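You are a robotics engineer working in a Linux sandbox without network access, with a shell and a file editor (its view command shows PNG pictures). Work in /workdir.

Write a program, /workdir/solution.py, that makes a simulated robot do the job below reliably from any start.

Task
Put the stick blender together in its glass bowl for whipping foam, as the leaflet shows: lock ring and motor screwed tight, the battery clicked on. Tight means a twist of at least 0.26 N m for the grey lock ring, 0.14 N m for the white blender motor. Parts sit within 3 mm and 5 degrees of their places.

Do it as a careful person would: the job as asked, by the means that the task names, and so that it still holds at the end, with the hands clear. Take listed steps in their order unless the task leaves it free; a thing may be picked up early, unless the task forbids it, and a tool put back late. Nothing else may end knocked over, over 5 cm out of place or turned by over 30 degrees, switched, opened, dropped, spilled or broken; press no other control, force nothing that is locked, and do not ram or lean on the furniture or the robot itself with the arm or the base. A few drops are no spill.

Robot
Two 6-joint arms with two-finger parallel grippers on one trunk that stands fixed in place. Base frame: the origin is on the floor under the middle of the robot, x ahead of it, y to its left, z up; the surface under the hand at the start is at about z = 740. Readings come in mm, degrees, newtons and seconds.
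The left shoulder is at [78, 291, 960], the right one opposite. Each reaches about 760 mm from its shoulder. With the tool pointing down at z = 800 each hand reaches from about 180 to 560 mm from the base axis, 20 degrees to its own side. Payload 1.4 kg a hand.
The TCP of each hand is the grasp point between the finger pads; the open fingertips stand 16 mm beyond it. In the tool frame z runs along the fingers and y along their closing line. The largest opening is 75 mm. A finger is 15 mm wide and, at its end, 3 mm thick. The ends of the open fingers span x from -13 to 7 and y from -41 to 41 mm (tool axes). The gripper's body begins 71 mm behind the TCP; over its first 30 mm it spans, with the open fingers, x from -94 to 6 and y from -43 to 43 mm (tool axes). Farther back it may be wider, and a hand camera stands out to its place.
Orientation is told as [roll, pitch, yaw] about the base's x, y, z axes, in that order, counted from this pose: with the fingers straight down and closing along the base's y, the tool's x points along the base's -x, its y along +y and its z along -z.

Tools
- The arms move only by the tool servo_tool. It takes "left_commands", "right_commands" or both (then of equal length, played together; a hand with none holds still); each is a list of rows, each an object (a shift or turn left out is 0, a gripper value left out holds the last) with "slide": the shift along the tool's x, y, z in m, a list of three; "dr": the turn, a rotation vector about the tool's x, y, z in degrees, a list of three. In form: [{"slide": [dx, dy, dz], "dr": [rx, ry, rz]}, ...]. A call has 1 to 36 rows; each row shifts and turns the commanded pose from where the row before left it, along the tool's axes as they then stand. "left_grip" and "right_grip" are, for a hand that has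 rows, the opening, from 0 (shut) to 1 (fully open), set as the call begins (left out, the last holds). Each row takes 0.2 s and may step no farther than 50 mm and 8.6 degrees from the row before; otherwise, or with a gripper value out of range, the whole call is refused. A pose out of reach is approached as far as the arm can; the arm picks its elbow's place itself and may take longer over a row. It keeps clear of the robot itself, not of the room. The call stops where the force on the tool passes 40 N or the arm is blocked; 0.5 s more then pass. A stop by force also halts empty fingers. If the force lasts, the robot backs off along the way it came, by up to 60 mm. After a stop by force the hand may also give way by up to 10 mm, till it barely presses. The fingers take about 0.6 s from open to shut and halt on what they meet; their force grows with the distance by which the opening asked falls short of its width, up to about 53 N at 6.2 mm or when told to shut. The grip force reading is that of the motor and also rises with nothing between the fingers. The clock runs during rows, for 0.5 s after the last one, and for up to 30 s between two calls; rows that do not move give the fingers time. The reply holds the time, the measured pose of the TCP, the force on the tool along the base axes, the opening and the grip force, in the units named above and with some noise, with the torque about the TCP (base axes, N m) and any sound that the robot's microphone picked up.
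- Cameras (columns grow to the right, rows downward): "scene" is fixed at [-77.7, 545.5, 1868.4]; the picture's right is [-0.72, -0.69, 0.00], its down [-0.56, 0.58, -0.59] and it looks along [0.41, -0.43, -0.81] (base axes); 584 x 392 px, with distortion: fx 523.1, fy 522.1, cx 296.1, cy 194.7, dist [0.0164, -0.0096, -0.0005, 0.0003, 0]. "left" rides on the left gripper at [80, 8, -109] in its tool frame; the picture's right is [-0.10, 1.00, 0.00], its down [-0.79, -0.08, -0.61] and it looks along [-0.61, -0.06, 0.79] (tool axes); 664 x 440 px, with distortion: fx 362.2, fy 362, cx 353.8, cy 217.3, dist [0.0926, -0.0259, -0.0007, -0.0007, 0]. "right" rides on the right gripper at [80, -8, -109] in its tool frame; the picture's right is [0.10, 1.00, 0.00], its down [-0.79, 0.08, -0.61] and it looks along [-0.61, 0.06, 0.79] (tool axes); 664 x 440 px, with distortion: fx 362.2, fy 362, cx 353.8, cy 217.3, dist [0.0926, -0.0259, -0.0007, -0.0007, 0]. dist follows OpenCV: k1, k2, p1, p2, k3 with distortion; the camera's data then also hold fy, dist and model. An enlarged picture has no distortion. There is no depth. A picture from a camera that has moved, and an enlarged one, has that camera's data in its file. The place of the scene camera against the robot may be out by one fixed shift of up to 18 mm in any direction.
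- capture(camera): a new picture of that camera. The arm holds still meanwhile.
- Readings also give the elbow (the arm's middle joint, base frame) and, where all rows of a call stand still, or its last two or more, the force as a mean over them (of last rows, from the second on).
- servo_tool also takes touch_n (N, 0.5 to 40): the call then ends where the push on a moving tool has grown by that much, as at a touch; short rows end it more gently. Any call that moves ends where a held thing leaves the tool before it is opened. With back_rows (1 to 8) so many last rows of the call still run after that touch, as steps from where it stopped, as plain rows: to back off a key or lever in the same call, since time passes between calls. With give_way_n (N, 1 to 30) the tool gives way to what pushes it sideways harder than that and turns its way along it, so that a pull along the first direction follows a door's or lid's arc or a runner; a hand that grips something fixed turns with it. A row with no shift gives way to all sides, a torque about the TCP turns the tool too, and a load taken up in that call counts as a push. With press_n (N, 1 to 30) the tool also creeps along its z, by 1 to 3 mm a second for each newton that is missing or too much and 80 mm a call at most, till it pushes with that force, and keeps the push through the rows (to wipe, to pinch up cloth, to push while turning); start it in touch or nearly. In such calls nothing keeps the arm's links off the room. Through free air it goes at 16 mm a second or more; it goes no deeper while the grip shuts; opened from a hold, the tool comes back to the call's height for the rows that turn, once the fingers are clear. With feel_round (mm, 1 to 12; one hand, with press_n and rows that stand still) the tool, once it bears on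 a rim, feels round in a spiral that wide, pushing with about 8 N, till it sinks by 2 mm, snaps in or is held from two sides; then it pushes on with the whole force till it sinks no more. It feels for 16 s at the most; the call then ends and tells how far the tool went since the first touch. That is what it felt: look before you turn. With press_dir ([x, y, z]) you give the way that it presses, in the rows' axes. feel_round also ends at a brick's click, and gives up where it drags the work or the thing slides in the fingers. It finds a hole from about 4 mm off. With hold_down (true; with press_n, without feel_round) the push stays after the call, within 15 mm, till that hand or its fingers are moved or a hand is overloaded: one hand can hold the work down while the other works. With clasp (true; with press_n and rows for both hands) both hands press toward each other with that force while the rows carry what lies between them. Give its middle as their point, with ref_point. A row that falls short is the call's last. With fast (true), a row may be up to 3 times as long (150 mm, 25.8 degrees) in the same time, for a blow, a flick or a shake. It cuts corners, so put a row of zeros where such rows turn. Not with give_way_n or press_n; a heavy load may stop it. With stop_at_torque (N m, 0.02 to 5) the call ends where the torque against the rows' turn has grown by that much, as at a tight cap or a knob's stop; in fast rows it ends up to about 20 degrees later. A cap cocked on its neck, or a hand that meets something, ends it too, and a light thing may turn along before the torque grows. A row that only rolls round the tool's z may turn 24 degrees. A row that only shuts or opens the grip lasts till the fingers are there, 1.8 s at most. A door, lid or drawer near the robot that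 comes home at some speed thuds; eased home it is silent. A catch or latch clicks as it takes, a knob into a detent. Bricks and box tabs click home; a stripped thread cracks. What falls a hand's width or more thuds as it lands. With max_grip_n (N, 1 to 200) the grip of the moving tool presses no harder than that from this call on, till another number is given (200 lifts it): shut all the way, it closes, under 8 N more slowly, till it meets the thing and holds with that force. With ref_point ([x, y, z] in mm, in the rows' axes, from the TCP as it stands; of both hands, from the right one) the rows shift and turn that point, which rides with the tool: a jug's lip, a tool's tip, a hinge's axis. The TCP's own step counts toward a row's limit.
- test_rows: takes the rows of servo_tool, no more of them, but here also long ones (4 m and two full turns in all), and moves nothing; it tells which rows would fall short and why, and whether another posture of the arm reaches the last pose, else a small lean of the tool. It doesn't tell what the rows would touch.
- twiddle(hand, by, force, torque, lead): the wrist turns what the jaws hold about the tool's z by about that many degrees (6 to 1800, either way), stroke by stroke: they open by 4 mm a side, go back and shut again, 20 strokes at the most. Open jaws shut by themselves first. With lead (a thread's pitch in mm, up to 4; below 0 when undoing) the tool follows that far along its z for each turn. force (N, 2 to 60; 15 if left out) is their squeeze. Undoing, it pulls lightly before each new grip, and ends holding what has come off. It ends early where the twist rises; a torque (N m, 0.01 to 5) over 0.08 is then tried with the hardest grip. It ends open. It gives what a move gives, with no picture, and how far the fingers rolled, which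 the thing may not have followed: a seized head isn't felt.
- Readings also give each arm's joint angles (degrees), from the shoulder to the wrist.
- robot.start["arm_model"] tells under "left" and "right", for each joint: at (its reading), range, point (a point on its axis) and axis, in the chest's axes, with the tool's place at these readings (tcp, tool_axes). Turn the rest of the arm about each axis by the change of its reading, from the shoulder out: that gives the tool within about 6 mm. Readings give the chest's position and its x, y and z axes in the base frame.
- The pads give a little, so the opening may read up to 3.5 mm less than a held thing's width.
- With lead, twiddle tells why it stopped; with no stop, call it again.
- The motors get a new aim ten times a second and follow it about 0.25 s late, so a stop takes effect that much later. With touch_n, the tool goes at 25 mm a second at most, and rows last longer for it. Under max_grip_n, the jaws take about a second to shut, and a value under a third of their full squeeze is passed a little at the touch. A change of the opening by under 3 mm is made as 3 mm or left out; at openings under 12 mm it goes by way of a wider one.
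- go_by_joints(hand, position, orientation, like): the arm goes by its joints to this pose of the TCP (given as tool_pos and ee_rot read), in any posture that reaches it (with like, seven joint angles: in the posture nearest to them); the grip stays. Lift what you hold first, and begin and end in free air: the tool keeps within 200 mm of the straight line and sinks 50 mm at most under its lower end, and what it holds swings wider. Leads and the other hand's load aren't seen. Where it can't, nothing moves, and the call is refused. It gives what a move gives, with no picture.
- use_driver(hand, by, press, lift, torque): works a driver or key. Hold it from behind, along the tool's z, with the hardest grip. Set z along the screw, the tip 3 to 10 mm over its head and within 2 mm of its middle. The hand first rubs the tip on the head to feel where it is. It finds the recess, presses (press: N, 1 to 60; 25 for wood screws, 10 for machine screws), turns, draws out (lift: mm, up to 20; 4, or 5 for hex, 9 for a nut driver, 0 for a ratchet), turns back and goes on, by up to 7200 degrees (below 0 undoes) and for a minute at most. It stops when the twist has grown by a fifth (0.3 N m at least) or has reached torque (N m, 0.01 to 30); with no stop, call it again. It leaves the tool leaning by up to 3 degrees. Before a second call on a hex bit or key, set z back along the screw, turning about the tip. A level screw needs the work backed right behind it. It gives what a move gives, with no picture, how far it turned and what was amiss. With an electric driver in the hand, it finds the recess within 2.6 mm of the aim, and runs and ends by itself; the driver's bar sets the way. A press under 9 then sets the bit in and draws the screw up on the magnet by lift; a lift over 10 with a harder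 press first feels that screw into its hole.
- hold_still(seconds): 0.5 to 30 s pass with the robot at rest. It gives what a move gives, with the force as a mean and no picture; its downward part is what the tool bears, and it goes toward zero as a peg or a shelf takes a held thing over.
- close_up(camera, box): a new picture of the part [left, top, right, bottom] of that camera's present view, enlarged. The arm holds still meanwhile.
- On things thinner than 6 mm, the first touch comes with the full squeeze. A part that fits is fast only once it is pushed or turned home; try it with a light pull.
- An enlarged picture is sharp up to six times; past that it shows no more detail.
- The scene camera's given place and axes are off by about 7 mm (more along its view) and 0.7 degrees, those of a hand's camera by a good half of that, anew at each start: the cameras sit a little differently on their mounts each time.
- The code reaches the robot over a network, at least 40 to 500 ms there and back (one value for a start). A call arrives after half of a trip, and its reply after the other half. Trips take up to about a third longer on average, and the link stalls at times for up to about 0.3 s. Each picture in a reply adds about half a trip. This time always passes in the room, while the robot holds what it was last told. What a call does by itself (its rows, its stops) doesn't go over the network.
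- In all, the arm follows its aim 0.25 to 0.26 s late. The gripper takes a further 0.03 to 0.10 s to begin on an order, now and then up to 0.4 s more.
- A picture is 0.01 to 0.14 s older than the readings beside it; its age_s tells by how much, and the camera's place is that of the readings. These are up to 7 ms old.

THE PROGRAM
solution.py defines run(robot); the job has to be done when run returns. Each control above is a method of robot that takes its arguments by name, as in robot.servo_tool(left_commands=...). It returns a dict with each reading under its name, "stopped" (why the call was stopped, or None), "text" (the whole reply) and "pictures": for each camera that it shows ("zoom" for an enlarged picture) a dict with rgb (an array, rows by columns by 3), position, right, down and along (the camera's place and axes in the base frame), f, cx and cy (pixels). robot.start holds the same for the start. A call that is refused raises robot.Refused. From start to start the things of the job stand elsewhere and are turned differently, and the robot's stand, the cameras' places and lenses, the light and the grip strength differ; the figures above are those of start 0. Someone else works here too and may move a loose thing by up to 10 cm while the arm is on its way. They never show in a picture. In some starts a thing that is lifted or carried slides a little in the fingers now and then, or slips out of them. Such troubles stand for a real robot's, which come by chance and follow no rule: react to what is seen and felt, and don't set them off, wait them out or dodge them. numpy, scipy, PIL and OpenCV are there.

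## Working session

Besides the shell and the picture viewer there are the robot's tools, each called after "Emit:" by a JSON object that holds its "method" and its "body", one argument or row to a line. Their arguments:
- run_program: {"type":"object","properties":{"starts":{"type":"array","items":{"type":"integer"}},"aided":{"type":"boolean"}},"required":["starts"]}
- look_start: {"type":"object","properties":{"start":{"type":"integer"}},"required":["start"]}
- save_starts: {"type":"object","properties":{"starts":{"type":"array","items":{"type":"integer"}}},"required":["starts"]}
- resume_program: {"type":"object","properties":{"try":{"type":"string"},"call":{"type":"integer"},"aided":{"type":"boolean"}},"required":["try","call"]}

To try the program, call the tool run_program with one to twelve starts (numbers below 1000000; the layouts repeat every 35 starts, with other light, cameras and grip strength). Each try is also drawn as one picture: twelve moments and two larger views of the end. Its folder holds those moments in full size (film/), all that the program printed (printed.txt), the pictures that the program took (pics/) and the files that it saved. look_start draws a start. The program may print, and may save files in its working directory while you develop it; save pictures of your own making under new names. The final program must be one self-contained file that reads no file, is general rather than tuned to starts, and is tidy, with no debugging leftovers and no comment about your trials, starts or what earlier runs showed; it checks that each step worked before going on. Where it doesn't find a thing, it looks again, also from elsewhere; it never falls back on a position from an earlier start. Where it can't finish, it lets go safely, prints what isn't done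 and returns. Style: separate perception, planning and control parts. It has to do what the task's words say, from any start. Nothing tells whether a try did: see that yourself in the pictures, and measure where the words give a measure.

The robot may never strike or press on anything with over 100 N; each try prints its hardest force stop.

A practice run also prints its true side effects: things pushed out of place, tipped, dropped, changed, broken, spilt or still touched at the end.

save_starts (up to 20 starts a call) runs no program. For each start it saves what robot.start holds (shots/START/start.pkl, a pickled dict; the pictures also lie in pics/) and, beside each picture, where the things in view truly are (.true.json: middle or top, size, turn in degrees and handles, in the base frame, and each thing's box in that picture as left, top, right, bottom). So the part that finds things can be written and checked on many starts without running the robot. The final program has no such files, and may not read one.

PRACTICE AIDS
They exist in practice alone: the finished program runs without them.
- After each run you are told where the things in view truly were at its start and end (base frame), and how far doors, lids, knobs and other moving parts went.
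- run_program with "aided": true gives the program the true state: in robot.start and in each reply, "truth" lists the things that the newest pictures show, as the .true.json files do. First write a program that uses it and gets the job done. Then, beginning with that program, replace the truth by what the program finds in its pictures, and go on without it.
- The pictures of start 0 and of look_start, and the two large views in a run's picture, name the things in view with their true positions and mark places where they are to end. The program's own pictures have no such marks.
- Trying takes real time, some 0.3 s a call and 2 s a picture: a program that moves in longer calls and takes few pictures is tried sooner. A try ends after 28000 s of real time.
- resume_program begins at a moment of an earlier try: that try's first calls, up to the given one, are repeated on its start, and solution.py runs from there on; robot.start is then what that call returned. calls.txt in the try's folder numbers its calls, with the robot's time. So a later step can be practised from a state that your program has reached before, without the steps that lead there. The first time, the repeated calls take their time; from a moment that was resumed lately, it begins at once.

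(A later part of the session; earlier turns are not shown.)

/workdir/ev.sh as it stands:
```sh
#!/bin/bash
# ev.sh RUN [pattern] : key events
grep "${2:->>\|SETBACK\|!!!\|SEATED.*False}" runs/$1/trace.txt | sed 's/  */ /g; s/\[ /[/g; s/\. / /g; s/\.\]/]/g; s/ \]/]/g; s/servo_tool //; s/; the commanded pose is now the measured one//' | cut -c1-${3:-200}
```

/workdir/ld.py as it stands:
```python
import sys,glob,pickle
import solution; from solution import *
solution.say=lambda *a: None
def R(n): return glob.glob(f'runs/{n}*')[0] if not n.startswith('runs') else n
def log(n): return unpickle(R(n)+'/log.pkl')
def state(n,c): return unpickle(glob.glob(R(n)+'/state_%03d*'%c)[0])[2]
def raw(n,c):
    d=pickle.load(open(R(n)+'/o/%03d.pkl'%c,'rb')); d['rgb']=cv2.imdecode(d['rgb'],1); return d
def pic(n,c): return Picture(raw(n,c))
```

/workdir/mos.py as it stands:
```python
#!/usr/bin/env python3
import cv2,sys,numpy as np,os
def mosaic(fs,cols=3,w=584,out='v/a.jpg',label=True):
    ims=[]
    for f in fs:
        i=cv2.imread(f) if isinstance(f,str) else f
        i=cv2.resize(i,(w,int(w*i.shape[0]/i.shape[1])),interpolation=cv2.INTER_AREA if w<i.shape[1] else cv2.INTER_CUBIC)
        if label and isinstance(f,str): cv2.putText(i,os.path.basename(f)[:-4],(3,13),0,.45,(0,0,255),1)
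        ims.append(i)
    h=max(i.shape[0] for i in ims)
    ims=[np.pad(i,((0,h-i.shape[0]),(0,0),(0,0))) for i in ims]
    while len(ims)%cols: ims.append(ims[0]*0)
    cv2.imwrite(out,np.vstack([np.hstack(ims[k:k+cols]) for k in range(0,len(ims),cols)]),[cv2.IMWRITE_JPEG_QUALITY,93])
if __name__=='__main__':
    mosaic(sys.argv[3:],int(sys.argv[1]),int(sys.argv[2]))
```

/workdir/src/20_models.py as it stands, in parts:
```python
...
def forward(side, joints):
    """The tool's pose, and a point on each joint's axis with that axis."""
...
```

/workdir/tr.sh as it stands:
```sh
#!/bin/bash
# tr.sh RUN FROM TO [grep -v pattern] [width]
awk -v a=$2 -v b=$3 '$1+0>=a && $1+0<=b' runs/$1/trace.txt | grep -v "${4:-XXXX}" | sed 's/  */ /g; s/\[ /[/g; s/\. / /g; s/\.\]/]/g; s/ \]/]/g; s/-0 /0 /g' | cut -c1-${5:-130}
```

```bash
cd /workdir; grep Cpu /tmp/load.txt | awk '{printf "%s ", $2}'; echo; tail -30 /tmp/load.txt | head -6; ./ev.sh 028_start2 ">>\|SETBACK\|FIND\|plan.*merit" | head -50; ./tr.sh 028_start2 38 76 "plan" 150
```

```text
2.5 95.0 92.9 2.4 64.3 20.0 0.0 52.5 0.0 2.4 50.0 0.0 0.0 2.5 70.7 2.5 2.4 2.4 0.0 0.0 0.0 0.0 
09:52:06
%Cpu(s):  2.4 us,  0.0 sy,  0.0 ni, 97.6 id,  0.0 wa,  0.0 hi,  0.0 si,  0.0 st 
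MiB Mem :   3984.7 total,   2421.8 free,   1496.1 used,    300.8 buff/cache     
  443 root      20   0   17572  11872   5556 S   5.0   0.3   1:17.33 python3.13
    1 root      10 -10   71840  18612  10044 S   0.0   0.5   0:43.09 process_a+
    2 root      20   0       0      0      0 S   0.0   0.0   0:00.00 kthreadd
38 FIND stand 0.57 [640.6 -24.5 753.5] tilt 1 true [631.0, -27.0, 756.0] 0 1s
38 FIND lid 0.42 [628.7 -213.3 760.5] tilt 1 true [620.0, -218.0, 762.0] 0 1s
38 FIND bowl 0.53 [623 153.9 787.5] tilt 1 true [620.0, 151.0, 784.0] 0 1s
38 FIND bush 0.63 [466.4 148.1 755.1] tilt 1 true [460.0, 145.0, 757.0] 0 3s
38 FIND battery 0.58 [423 -195.9 765.7] tilt 16 true [418.0, -199.0, 767.0] 16 6s
38 FIND ring 0.64 [389.1 242.1 752.2] tilt 13 true [383.0, 238.0, 754.0] 9 3s
38 FIND motor 0.60 [445.9 -108.9 773.7] tilt 89 true [442.0, -112.0, 772.0] 91 13s
38 FIND foot 0.45 [330.6 -39.4 761.8] tilt 99 true [327.0, -42.0, 763.0] 96 17s
38 FIND coupling 0.58 [477.2 -246.9 759.6] tilt 4 true [472.0, -250.0, 760.0] 0 4s
38 plan foot right 75 -75 merit 21.0 [42 26 131 -3 -1 27] to [330 -340 738.5] 1.0s
53 >> the right forearm leant on something, up to 48 N | hardest press of base, trunk or arm so far: 47 N | stopped in row 3 (right hand): the arm was blocked (forearm on something outside)
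53 SETBACK the right hand was stopped
54 >> go_by_joints the right forearm leant on something, up to 14 N | hardest press of base, trunk or arm so far: 47 N
55 >> the right forearm leant on something, up to 4 N | hardest press of base, trunk or arm so far: 47 N
57 >> the right forearm leant on something, up to 6 N | hardest press of base, trunk or arm so far: 47 N
58 >> the right forearm leant on something, up to 30 N | hardest press of base, trunk or arm so far: 47 N
59 >> the right forearm leant on something, up to 33 N | heard: thud | hardest press of base, trunk or arm so far: 47 N
60 >> the right forearm leant on something, up to 33 N | heard: thud | hardest press of base, trunk or arm so far: 47 N
61 >> the right forearm leant on something, up to 31 N | hardest press of base, trunk or arm so far: 47 N
63 >> hardest press of base, trunk or arm so far: 47 N
63 plan stand right 10 36 merit 20.4 [27 72 42 39 -26 40] to [295 -40 738.9] 1.2s
64 >> hardest press of base, trunk or arm so far: 47 N
66 >> hardest press of base, trunk or arm so far: 47 N
68 >> hardest press of base, trunk or arm so far: 47 N
69 >> hardest press of base, trunk or arm so far: 47 N
70 >> hardest press of base, trunk or arm so far: 47 N
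71 >> hardest press of base, trunk or arm so far: 47 N
72 >> hardest press of base, trunk or arm so far: 47 N
73 >> hardest press of base, trunk or arm so far: 47 N
73 SETBACK the stand slipped out of the hand
74 >> hardest press of base, trunk or arm so far: 47 N | stopped in row 1 (right hand): the held thing left the tool
74 SETBACK the right hand was stopped
75 >> go_by_joints hardest press of base, trunk or arm so far: 47 N
76 >> hardest press of base, trunk or arm so far: 47 N
77 >> hardest press of base, trunk or arm so far: 47 N
78 >> hardest press of base, trunk or arm so far: 47 N
79 >> hardest press of base, trunk or arm so far: 47 N
80 >> hardest press of base, trunk or arm so far: 47 N
82 >> hardest press of base, trunk or arm so far: 47 N
84 >> hardest press of base, trunk or arm so far: 47 N
86 >> hardest press of base, trunk or arm so far: 47 N
87 >> hardest press of base, trunk or arm so far: 47 N
89 >> hardest press of base, trunk or arm so far: 47 N
91 >> hardest press of base, trunk or arm so far: 47 N
93 >> hardest press of base, trunk or arm so far: 47 N
93 FIND stand 0.62 [634.2 -15.6 756.5] tilt 179 true [624.0, -23.0, 756.0] 0 2s
93 plan stand left 10 0 merit 23.4 [25 30 121 29 0 25] to [295 -40 739] 1.7s
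93 plan stand right 10 0 merit 23.4 [-21 46 90 43 0 -21] to [295 -40 739] 1.8s
93 plan stand right 10 0 merit 23.4 [-34 39 104 37 0 -34] to [295 -40 739] 1.8s
93 plan stand left 10 0 merit 23.4 [37 41 101 38 0 37] to [295 -40 739] 1.8s
38 r park.travel 14 [235 -413 1007] miss [-0.1 -0.3 -1.8 0.1 0.3 -0.3] F [-1 1 -0] Mz -0.03 w 0.0
38 FIND stand 0.57 [640.6 -24.5 753.5] tilt 1 true [631.0, -27.0, 756.0] 0 1s
38 FIND lid 0.42 [628.7 -213.3 760.5] tilt 1 true [620.0, -218.0, 762.0] 0 1s
38 FIND bowl 0.53 [623 153.9 787.5] tilt 1 true [620.0, 151.0, 784.0] 0 1s
38 FIND bush 0.63 [466.4 148.1 755.1] tilt 1 true [460.0, 145.0, 757.0] 0 3s
38 FIND battery 0.58 [423 -195.9 765.7] tilt 16 true [418.0, -199.0, 767.0] 16 6s
38 FIND ring 0.64 [389.1 242.1 752.2] tilt 13 true [383.0, 238.0, 754.0] 9 3s
38 FIND motor 0.60 [445.9 -108.9 773.7] tilt 89 true [442.0, -112.0, 772.0] 91 13s
38 FIND foot 0.45 [330.6 -39.4 761.8] tilt 99 true [327.0, -42.0, 763.0] 96 17s
38 FIND coupling 0.58 [477.2 -246.9 759.6] tilt 4 true [472.0, -250.0, 760.0] 0 4s
38 STEP place_stand
39 r take.travel 30 [305 -51 806] miss [-1.2 -0.9 -1.1 0 0.5 -0] F [-1 0 1] Mz 0.00 w 75.0
40 see r foot ok 0.63,0.63,0.63 /0.96 moved [0.3 -0.5 0.7] 1.2 err [3.9 2.1 -0.5] tilt 97.8/96
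41 r take.move 3 [309 -50 787] miss [-0.2 -1 0 -0.2 0.1 -0.1] F [-2 -2 1] Mz -0.03 w 56.0
42 see r foot ok 0.62,0.63 /1.00 moved [0.2 -0.1 0.2] 0.1 err [4.2 2 -0.3] tilt 97.8/96
43 r reach.move 1 [309 -49 780] miss [-1.4 -1.3 0 -0.6 0.2 -0] F [0 0 1] Mz -0.03 w 56.0
44 r settle.peck 4 [310 -48 779] miss [-0.9 -0.2 -0.7 -0.1 0.1 0.2] F [-1 -1 1] Mz 0.00 w 56.0
45 r reach.move 3 [312 -47 763] miss [-0.9 -1 -1 -0.2 0.2 0.1] F [-2 -1 1] Mz -0.02 w 56.0
46 r take.grip 1 [313 -46 764] miss [0.5 0.1 -0.2 0.2 0 0.3] F [-1 0 2] Mz -0.04 w 33.1
47 r lift.move 3 [316 -42 778] miss [2.9 3.9 1.9 0.6 -0.5 0.5] F [0 0 -2] Mz 0.01 w 33.1
48 r lift.move 5 [310 -49 810] miss [3 2.7 2.2 0.8 -0.8 0.5] F [0 0 -3] Mz -0.04 w 33.1
49 see r foot ok 0.67,0.66 /0.70 moved [-1.1 -0.8 -0.7] 0.7 err [4.8 2.4 1.6] tilt 98.8/97
51 r carry_over.travel 45 [331 -337 859] miss [0.7 -1.2 1.1 -0.1 0.8 0] F [1 0 -1] Mz -0.02 w 33.1
52 see r foot ok 0.65,0.65,0.65 /0.71 moved [0.1 -0.1 0.1] 0.2 err [-1.5 -1.3 -0.6] tilt 0.9/1
53 >> servo_tool the right forearm leant on something, up to 48 N | hardest press of base, trunk or arm so far: 47 N | stopped in row 3 (right hand): 
53 SETBACK the right hand was stopped
53 r reach.move 3 [328 -339 866] miss [0 0 0 0 0 0] F [0 0 1] Mz 0.04 w 33.1
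53 STEP recover
54 >> go_by_joints the right forearm leant on something, up to 14 N | hardest press of base, trunk or arm so far: 47 N
55 >> servo_tool the right forearm leant on something, up to 4 N | hardest press of base, trunk or arm so far: 47 N
55 r carry_over.travel 7 [269 -317 859] miss [-0.7 -1.2 1 -0.4 0.4 -0.1] F [1 1 -2] Mz 0.02 w 33.1
56 see r foot ok 0.64,0.64,0.64 /0.71 moved [0 0 0] 0.1 err [-1.7 0.7 -1.9] tilt 0.6/1
57 >> servo_tool the right forearm leant on something, up to 6 N | hardest press of base, trunk or arm so far: 47 N
57 r reach.move 3 [269 -316 835] miss [-0.6 -0.2 3.5 -0.3 0.2 -0.1] F [-1 -1 1] Mz 0.06 w 33.1
58 >> servo_tool the right forearm leant on something, up to 30 N | hardest press of base, trunk or arm so far: 47 N
58 r set_down.move 3 [271 -315 839] miss [0.8 0.5 16.3 -2.4 2.9 -0.2] F [1 0 6] Mz 0.01 w 33.1
59 >> servo_tool the right forearm leant on something, up to 33 N | heard: thud | hardest press of base, trunk or arm so far: 47 N
59 r set_down.move 4 [268 -316 837] miss [-2 0.5 13.8 -1.8 2.5 -1.1] F [1 0 7] Mz 0.04 w 33.1
60 >> servo_tool the right forearm leant on something, up to 33 N | heard: thud | hardest press of base, trunk or arm so far: 47 N
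60 r release.grip 1 [268 -315 836] miss [-2.3 1.3 13.7 -1.6 2.4 -1.1] F [1 0 8] Mz 0.01 w 48.1
61 >> servo_tool the right forearm leant on something, up to 31 N | hardest press of base, trunk or arm so far: 47 N
61 r rise.move 8 [268 -316 877] miss [-1.6 0.8 -6 0.9 -0.9 -1.1] F [0 0 -1] Mz -0.01 w 48.1
62 see r foot ok 0.68,0.67 /0.85 moved [-0.9 -0.7 -2.6] 2.3 err [1.5 2.4 9.1] tilt 1.0/0
63 >> servo_tool hardest press of base, trunk or arm so far: 47 N
63 r park.travel 33 [237 -407 1010] miss [0.4 0.8 0.2 0 -0.2 0.1] F [0 0 -1] Mz 0.02 w 48.1
63 STEP place_stand
64 >> servo_tool hardest press of base, trunk or arm so far: 47 N
64 r take.travel 34 [604 -69 817] miss [-0.8 -0.1 1 0.3 0.1 -0.2] F [-3 -2 1] Mz 0.07 w 75.0
65 see r stand ok 0.57,0.57,0.57,0.56 /0.92 moved [-1.5 -2.5 4.2] 0.0 err [8.1 0 1.6] tilt 1.0/0
66 >> servo_tool hardest press of base, trunk or arm so far: 47 N
66 r take.move 3 [606 -76 798] miss [-0.9 -1.8 0.3 -0.1 0 -0.5] F [-1 0 1] Mz -0.03 w 38.0
67 see r stand ok 0.58,0.58 /0.84 moved [-0.2 -0.1 0] 0.0 err [6.8 -0.3 -1.1] tilt 0.1/0
68 >> servo_tool hardest press of base, trunk or arm so far: 47 N
68 r reach.move 1 [607 -77 789] miss [-1.7 -2.1 -0.5 -0.5 0.2 -0.1] F [-4 -2 1] Mz -0.02 w 38.0
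69 >> servo_tool hardest press of base, trunk or arm so far: 47 N
69 r settle.peck 4 [609 -75 790] miss [0.7 0.1 0.5 -0.3 -0.1 0] F [-1 0 1] Mz -0.01 w 38.0
70 >> servo_tool hardest press of base, trunk or arm so far: 47 N
70 r reach.move 3 [612 -76 773] miss [-0.3 0.2 -0.3 -0.1 -0.2 -0] F [-2 0 1] Mz -0.05 w 38.0
71 >> servo_tool hardest press of base, trunk or arm so far: 47 N
71 r take.grip 1 [612 -76 773] miss [0.5 0.2 -0.6 -0.3 -0.1 0.1] F [-5 -3 1] Mz 0.04 w 15.6
72 >> servo_tool hardest press of base, trunk or arm so far: 47 N
72 r lift.move 3 [617 -72 790] miss [5.1 4.5 4.3 0.5 -1 0.6] F [-1 0 -8] Mz -0.02 w 15.6
73 >> servo_tool hardest press of base, trunk or arm so far: 47 N
73 SETBACK the stand slipped out of the hand
73 r lift.move 5 [607 -71 825] miss [4.4 1.6 7.8 0.3 -1.3 -0.3] F [2 0 -2] Mz 0.03 w 0.0
73 STEP recover
74 >> servo_tool hardest press of base, trunk or arm so far: 47 N | stopped in row 1 (right hand): the held thing left the tool; the commanded pose is
74 SETBACK the right hand was stopped
74 r withdraw.relax 1 [614 -65 831] miss [0 0 0 0 0 -0] F [3 1 -2] Mz 0.02 w 0.0
74 STEP recover
75 >> go_by_joints hardest press of base, trunk or arm so far: 47 N
76 >> servo_tool hardest press of base, trunk or arm so far: 47 N
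76 r withdraw.relax 1 [615 -66 831] miss [0.3 -0.2 -0.9 0 0 0] F [0 0 0] Mz -0.02 w 0.0
```

View /workdir/runs/028_start2/film.png

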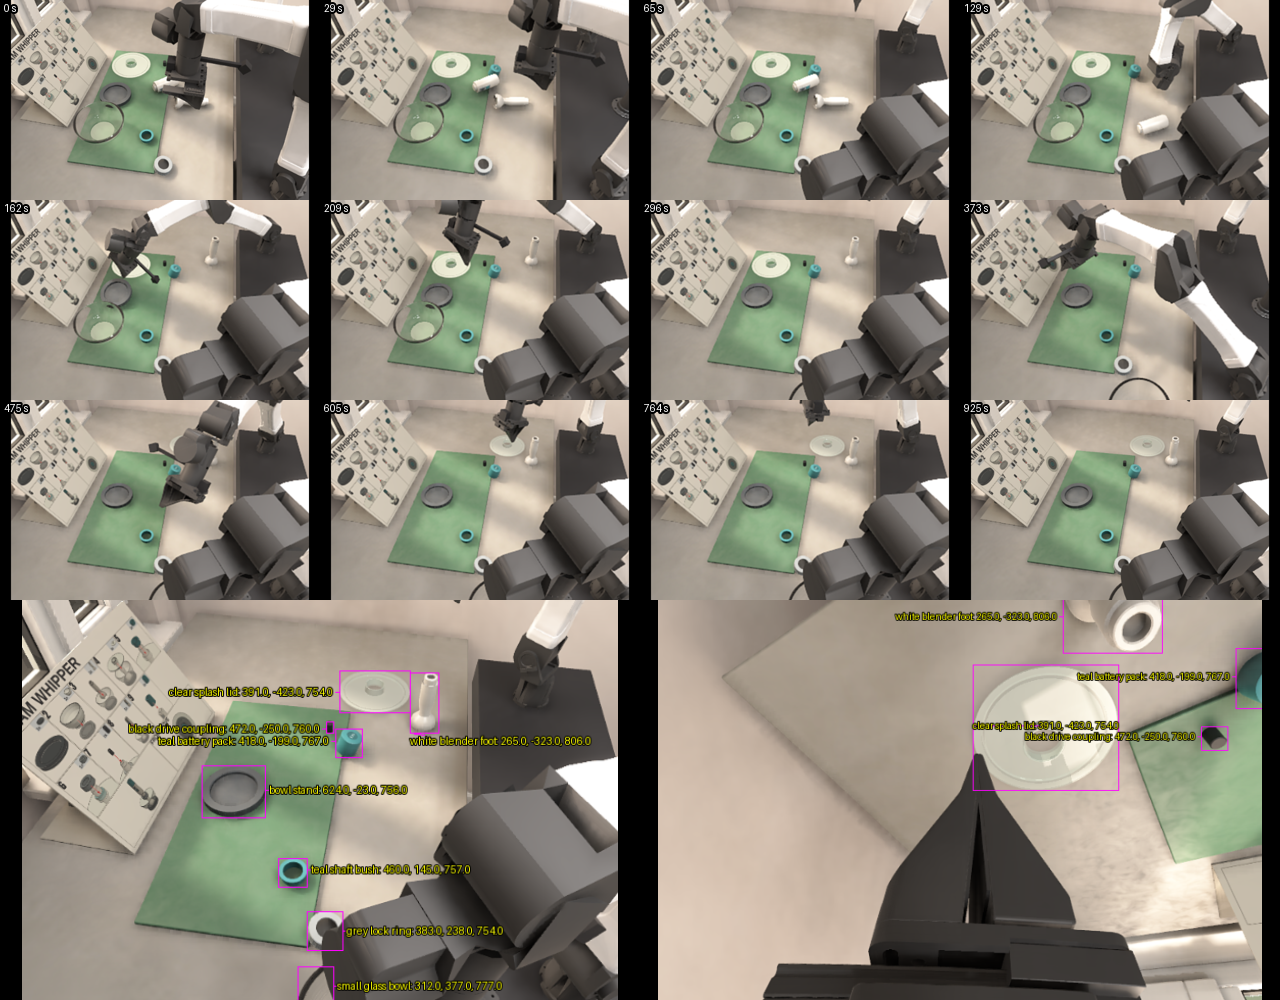

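```bash
cd /workdir; python3 - <<'EOF'
from ld import *
for e in log('028_start2'):
    if e.get('call') in (45,51,53,55,57,58):
        t,P,_=forward(e['side'],e['q']); print(e['call'],e['side'],e['q'],t.p,'cam',t@[80,-8,-109],'pts',P[2:5].round(0).tolist())
for c in (34,36,40,42,49,52,62,65,67):
    try: t=raw('028_start2',c)['truth'].get('motor'); print(c,t and (t['centre'],t['tilt']))
    except Exception as e: pass
EOF
python3 mos.py 3 420 runs/028_start2/o/040.jpg runs/028_start2/o/042.jpg runs/028_start2/o/049.jpg runs/028_start2/o/052.jpg runs/028_start2/o/037.jpg runs/028_start2/o/035.jpg
```

```text
45 left [ 33.7  -9.6 105.6  75.8   0.4  -0.1] [ 239.5  421.3 1010.3] cam [ 165.7  361.3 1106.7] pts [[40.0, 287.0, 1220.0], [248.0, 426.0, 1254.0], [257.0, 431.0, 1181.0]]
51 left [ 33.7  -9.6 105.8  75.9   0.2   0.1] [ 238.8  419.8 1009.6] cam [ 165.   360.7 1106.5] pts [[40.0, 287.0, 1220.0], [248.0, 425.0, 1254.0], [256.0, 431.0, 1180.0]]
53 right [61.3 38.8 60.7 37.8 -3.3 87.6] [ 318.4  242.9 1005.2] cam [ 205.3  214.7 1074.1] pts [[149.0, -137.0, 1166.0], [270.0, 83.0, 1185.0], [294.0, 127.0, 1130.0]]
57 left [-4.2  1.8 95.4 74.8  0.5 12.9] [ 329.8  291.5 1009.1] cam [ 236.5  307.4 1106. ] pts [[88.0, 298.0, 1224.0], [338.0, 280.0, 1253.0], [348.0, 279.0, 1180.0]]
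62 ([344.0, -141.0, 764.0], 91)
```

View /workdir/v/a.jpg

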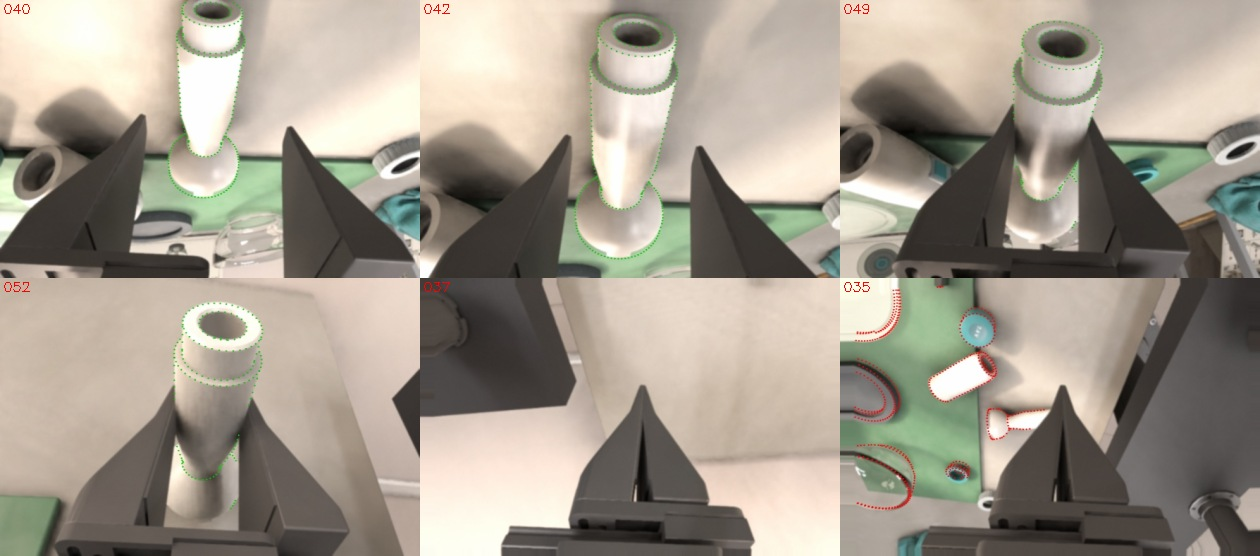

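```bash
cd /workdir; sed -i "s|^def R(n).*|def R(n): return 'runs/'+n|" ld.py; python3 - <<'EOF'
from ld import *
for e in log('028_start2'):
    if e.get('call') in (45,51,53,55,57,58):
        t,P,_=forward(e['side'],e['q']); print(e['call'],e['side'],e['q'],t.p,'cam',t@[80,-8,-109],'pts',P[2:5].round(0).tolist())
for c in range(1,70):
    try: t=raw('028_start2',c)['truth'].get('motor'); t and print(c,(t['centre'],t['tilt'],t['yaw']),end=' ')
    except Exception as e: pass
EOF
python3 mos.py 6 320 $(for i in $(seq 0 34); do ls shots/$i/pics/*scene.png; done)
```

```text
45 right [ 41.8  23.5 133.   -4.    4.6  27.2] [300.8 -39.6 771.8] cam [ 199.5 -102.7  835.8] pts [[153.0, -216.0, 1202.0], [267.0, -115.0, 1001.0], [293.0, -92.0, 936.0]]
51 right [ 26.3  52.8 112.5  71.9 -56.2 -29.3] [ 310.1 -343.7  849.6] cam [ 323.9 -264.5  958.6] pts [[266.0, -198.0, 1120.0], [374.0, -144.0, 898.0], [318.0, -172.0, 858.0]]
53 right [ 26.5  55.9 111.5  78.8 -56.7 -29.4] [ 306.5 -345.7  857.7] cam [ 334.2 -258.5  957.6] pts [[274.0, -194.0, 1108.0], [374.0, -144.0, 882.0], [313.0, -174.0, 852.0]]
55 right [ 37.1  50.6 122.8  70.4 -46.8 -20.7] [ 247.6 -323.4  850.2] cam [ 261.1 -244.2  959.2] pts [[239.0, -165.0, 1128.0], [309.0, -112.0, 891.0], [256.0, -152.0, 858.0]]
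57 right [ 37.3  55.9 120.8  67.1 -46.5 -20.5] [ 247.2 -322.3  825.7] cam [ 260.6 -243.3  934.9] pts [[250.0, -155.0, 1108.0], [308.0, -110.0, 867.0], [256.0, -151.0, 834.0]]
58 right [ 37.2  57.4 119.2  70.6 -46.5 -20.4] [ 248.5 -321.6  830.5] cam [ 267.2 -238.7  936. ] pts [[253.0, -153.0, 1102.0], [312.0, -109.0, 861.0], [258.0, -150.0, 832.0]]
10 ([442.0, -112.0, 772.0], 91, 39.0) 12 ([442.0, -112.0, 772.0], 91, 39.0) 14 ([442.0, -112.0, 772.0], 91, 39.0) 16 ([442.0, -112.0, 772.0], 91, 39.0) 18 ([442.0, -112.0, 772.0], 91, 39.0) 20 ([442.0, -112.0, 772.0], 91, 39.0) 22 ([442.0, -112.0, 772.0], 91, 39.0) 24 ([442.0, -112.0, 772.0], 91, 39.0) 26 ([442.0, -112.0, 772.0], 91, 39.0) 29 ([442.0, -112.0, 772.0], 91, 39.0) 31 ([442.0, -112.0, 772.0], 91, 39.0) 33 ([442.0, -112.0, 772.0], 91, 39.0) 35 ([442.0, -112.0, 772.0], 91, 39.0) 37 ([442.0, -112.0, 772.0], 91, 39.0) 40 ([442.0, -112.0, 772.0], 91, 39.0) 42 ([442.0, -112.0, 772.0], 91, 39.0) 49 ([442.0, -112.0, 772.0], 91, 39.0) 52 ([442.0, -112.0, 772.0], 91, 73.0) 56 ([302.0, 81.0, 764.0], 91, -60.0) 62 ([296.0, 508.0, 24.0], 91, -94.0) 65 ([296.0, 508.0, 24.0], 91, -94.0) 67 ([296.0, 508.0, 24.0], 91, -94.0) 
```

View /workdir/v/a.jpg

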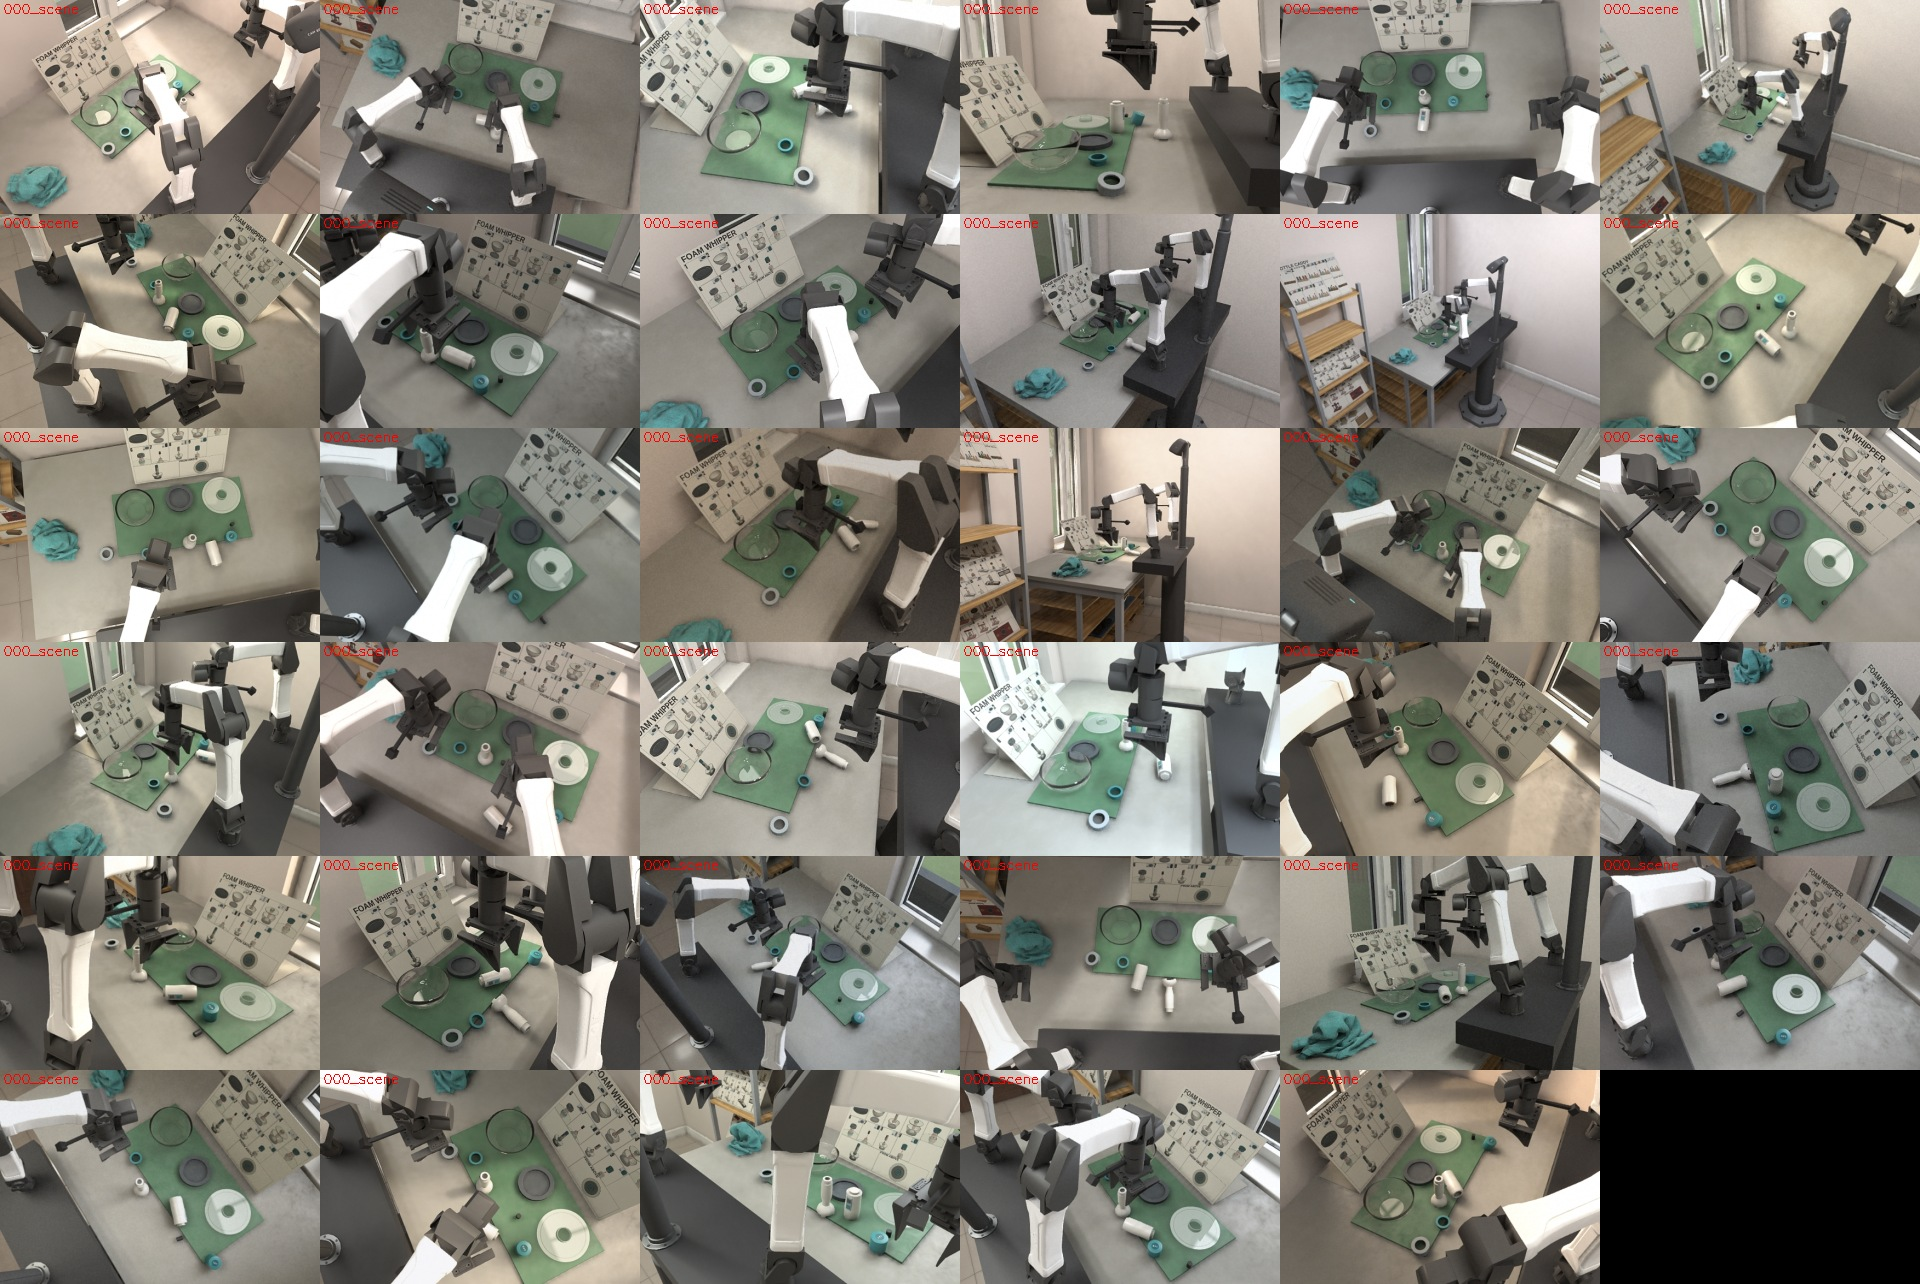

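```bash
cd /workdir; ls; wc -l src/*; cat mk.sh; cat ev.sh; cat tr.sh; cat ld.py; cat ed.py
```

```text
cal1.py
cal2.py
cal3.py
cal4.py
dev0.py
ed.py
errm.py
ev.sh
fing.py
kin.py
kin0.py
ld.py
mk.sh
mk0.sh
mos.py
pics
runs
shape.py
shots
solution.py
src
src_old
start0
t_body.py
t_c.py
t_f2.py
t_fine.py
t_fit.py
t_j.py
t_k.py
t_ly.py
t_plan.py
t_surv.py
t_top.py
tab.py
tr.sh
v
vis0.py
x1.py
x2.py
x3.py
   132 src/10_geometry.py
   390 src/20_models.py
   327 src/30_vision.py
   391 src/40_world.py
   408 src/50_planning.py
   236 src/60_control.py
   441 src/70_task.py
   142 src/dev.py
  2467 total
#!/bin/bash
# mk.sh final | mk.sh dev [UNTIL] [RESUME state file] [experiment file]
cat src/[1-7]*.py > solution.py
if [ "$1" != final ]; then cat src/dev.py >> solution.py; echo "UNTIL, RESUME = '$2', '${3:+/workdir/$3}'" >> solution.py; [ -n "$4" ] && cat $4 >> solution.py; fi
python3 -c "import solution"
#!/bin/bash
# ev.sh RUN [pattern] : key events
grep "${2:->>\|SETBACK\|!!!\|SEATED.*False}" runs/$1/trace.txt | sed 's/  */ /g; s/\[ /[/g; s/\. / /g; s/\.\]/]/g; s/ \]/]/g; s/servo_tool //; s/; the commanded pose is now the measured one//' | cut -c1-${3:-200}
#!/bin/bash
# tr.sh RUN FROM TO [grep -v pattern] [width]
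awk -v a=$2 -v b=$3 '$1+0>=a && $1+0<=b' runs/$1/trace.txt | grep -v "${4:-XXXX}" | sed 's/  */ /g; s/\[ /[/g; s/\. / /g; s/\.\]/]/g; s/ \]/]/g; s/-0 /0 /g' | cut -c1-${5:-130}
import sys,glob,pickle
import solution; from solution import *
solution.say=lambda *a: None
def R(n): return 'runs/'+n
def log(n): return unpickle(R(n)+'/log.pkl')
def state(n,c): return unpickle(glob.glob(R(n)+'/state_%03d*'%c)[0])[2]
def raw(n,c):
    d=pickle.load(open(R(n)+'/o/%03d.pkl'%c,'rb')); d['rgb']=cv2.imdecode(d['rgb'],1); return d
def pic(n,c): return Picture(raw(n,c))
import glob
def sub(old,new,count=1):
    hits=[f for f in sorted(glob.glob('/workdir/src/*.py')) if old in open(f).read()]
    assert len(hits)==1,(hits,old[:80]); s=open(hits[0]).read(); assert count==0 or s.count(old)==count,(s.count(old),old[:80])
    open(hits[0],'w').write(s.replace(old,new))
def between(a,b,new):
    hits=[f for f in sorted(glob.glob('/workdir/src/[0-9]*.py')) if a in open(f).read()]
    assert len(hits)==1,(hits,a); s=open(hits[0]).read(); assert s.count(a)==1,a; i=s.index(a); j=s.index(b,i+1) if b else len(s)
    open(hits[0],'w').write(s[:i]+new+s[j:])
```

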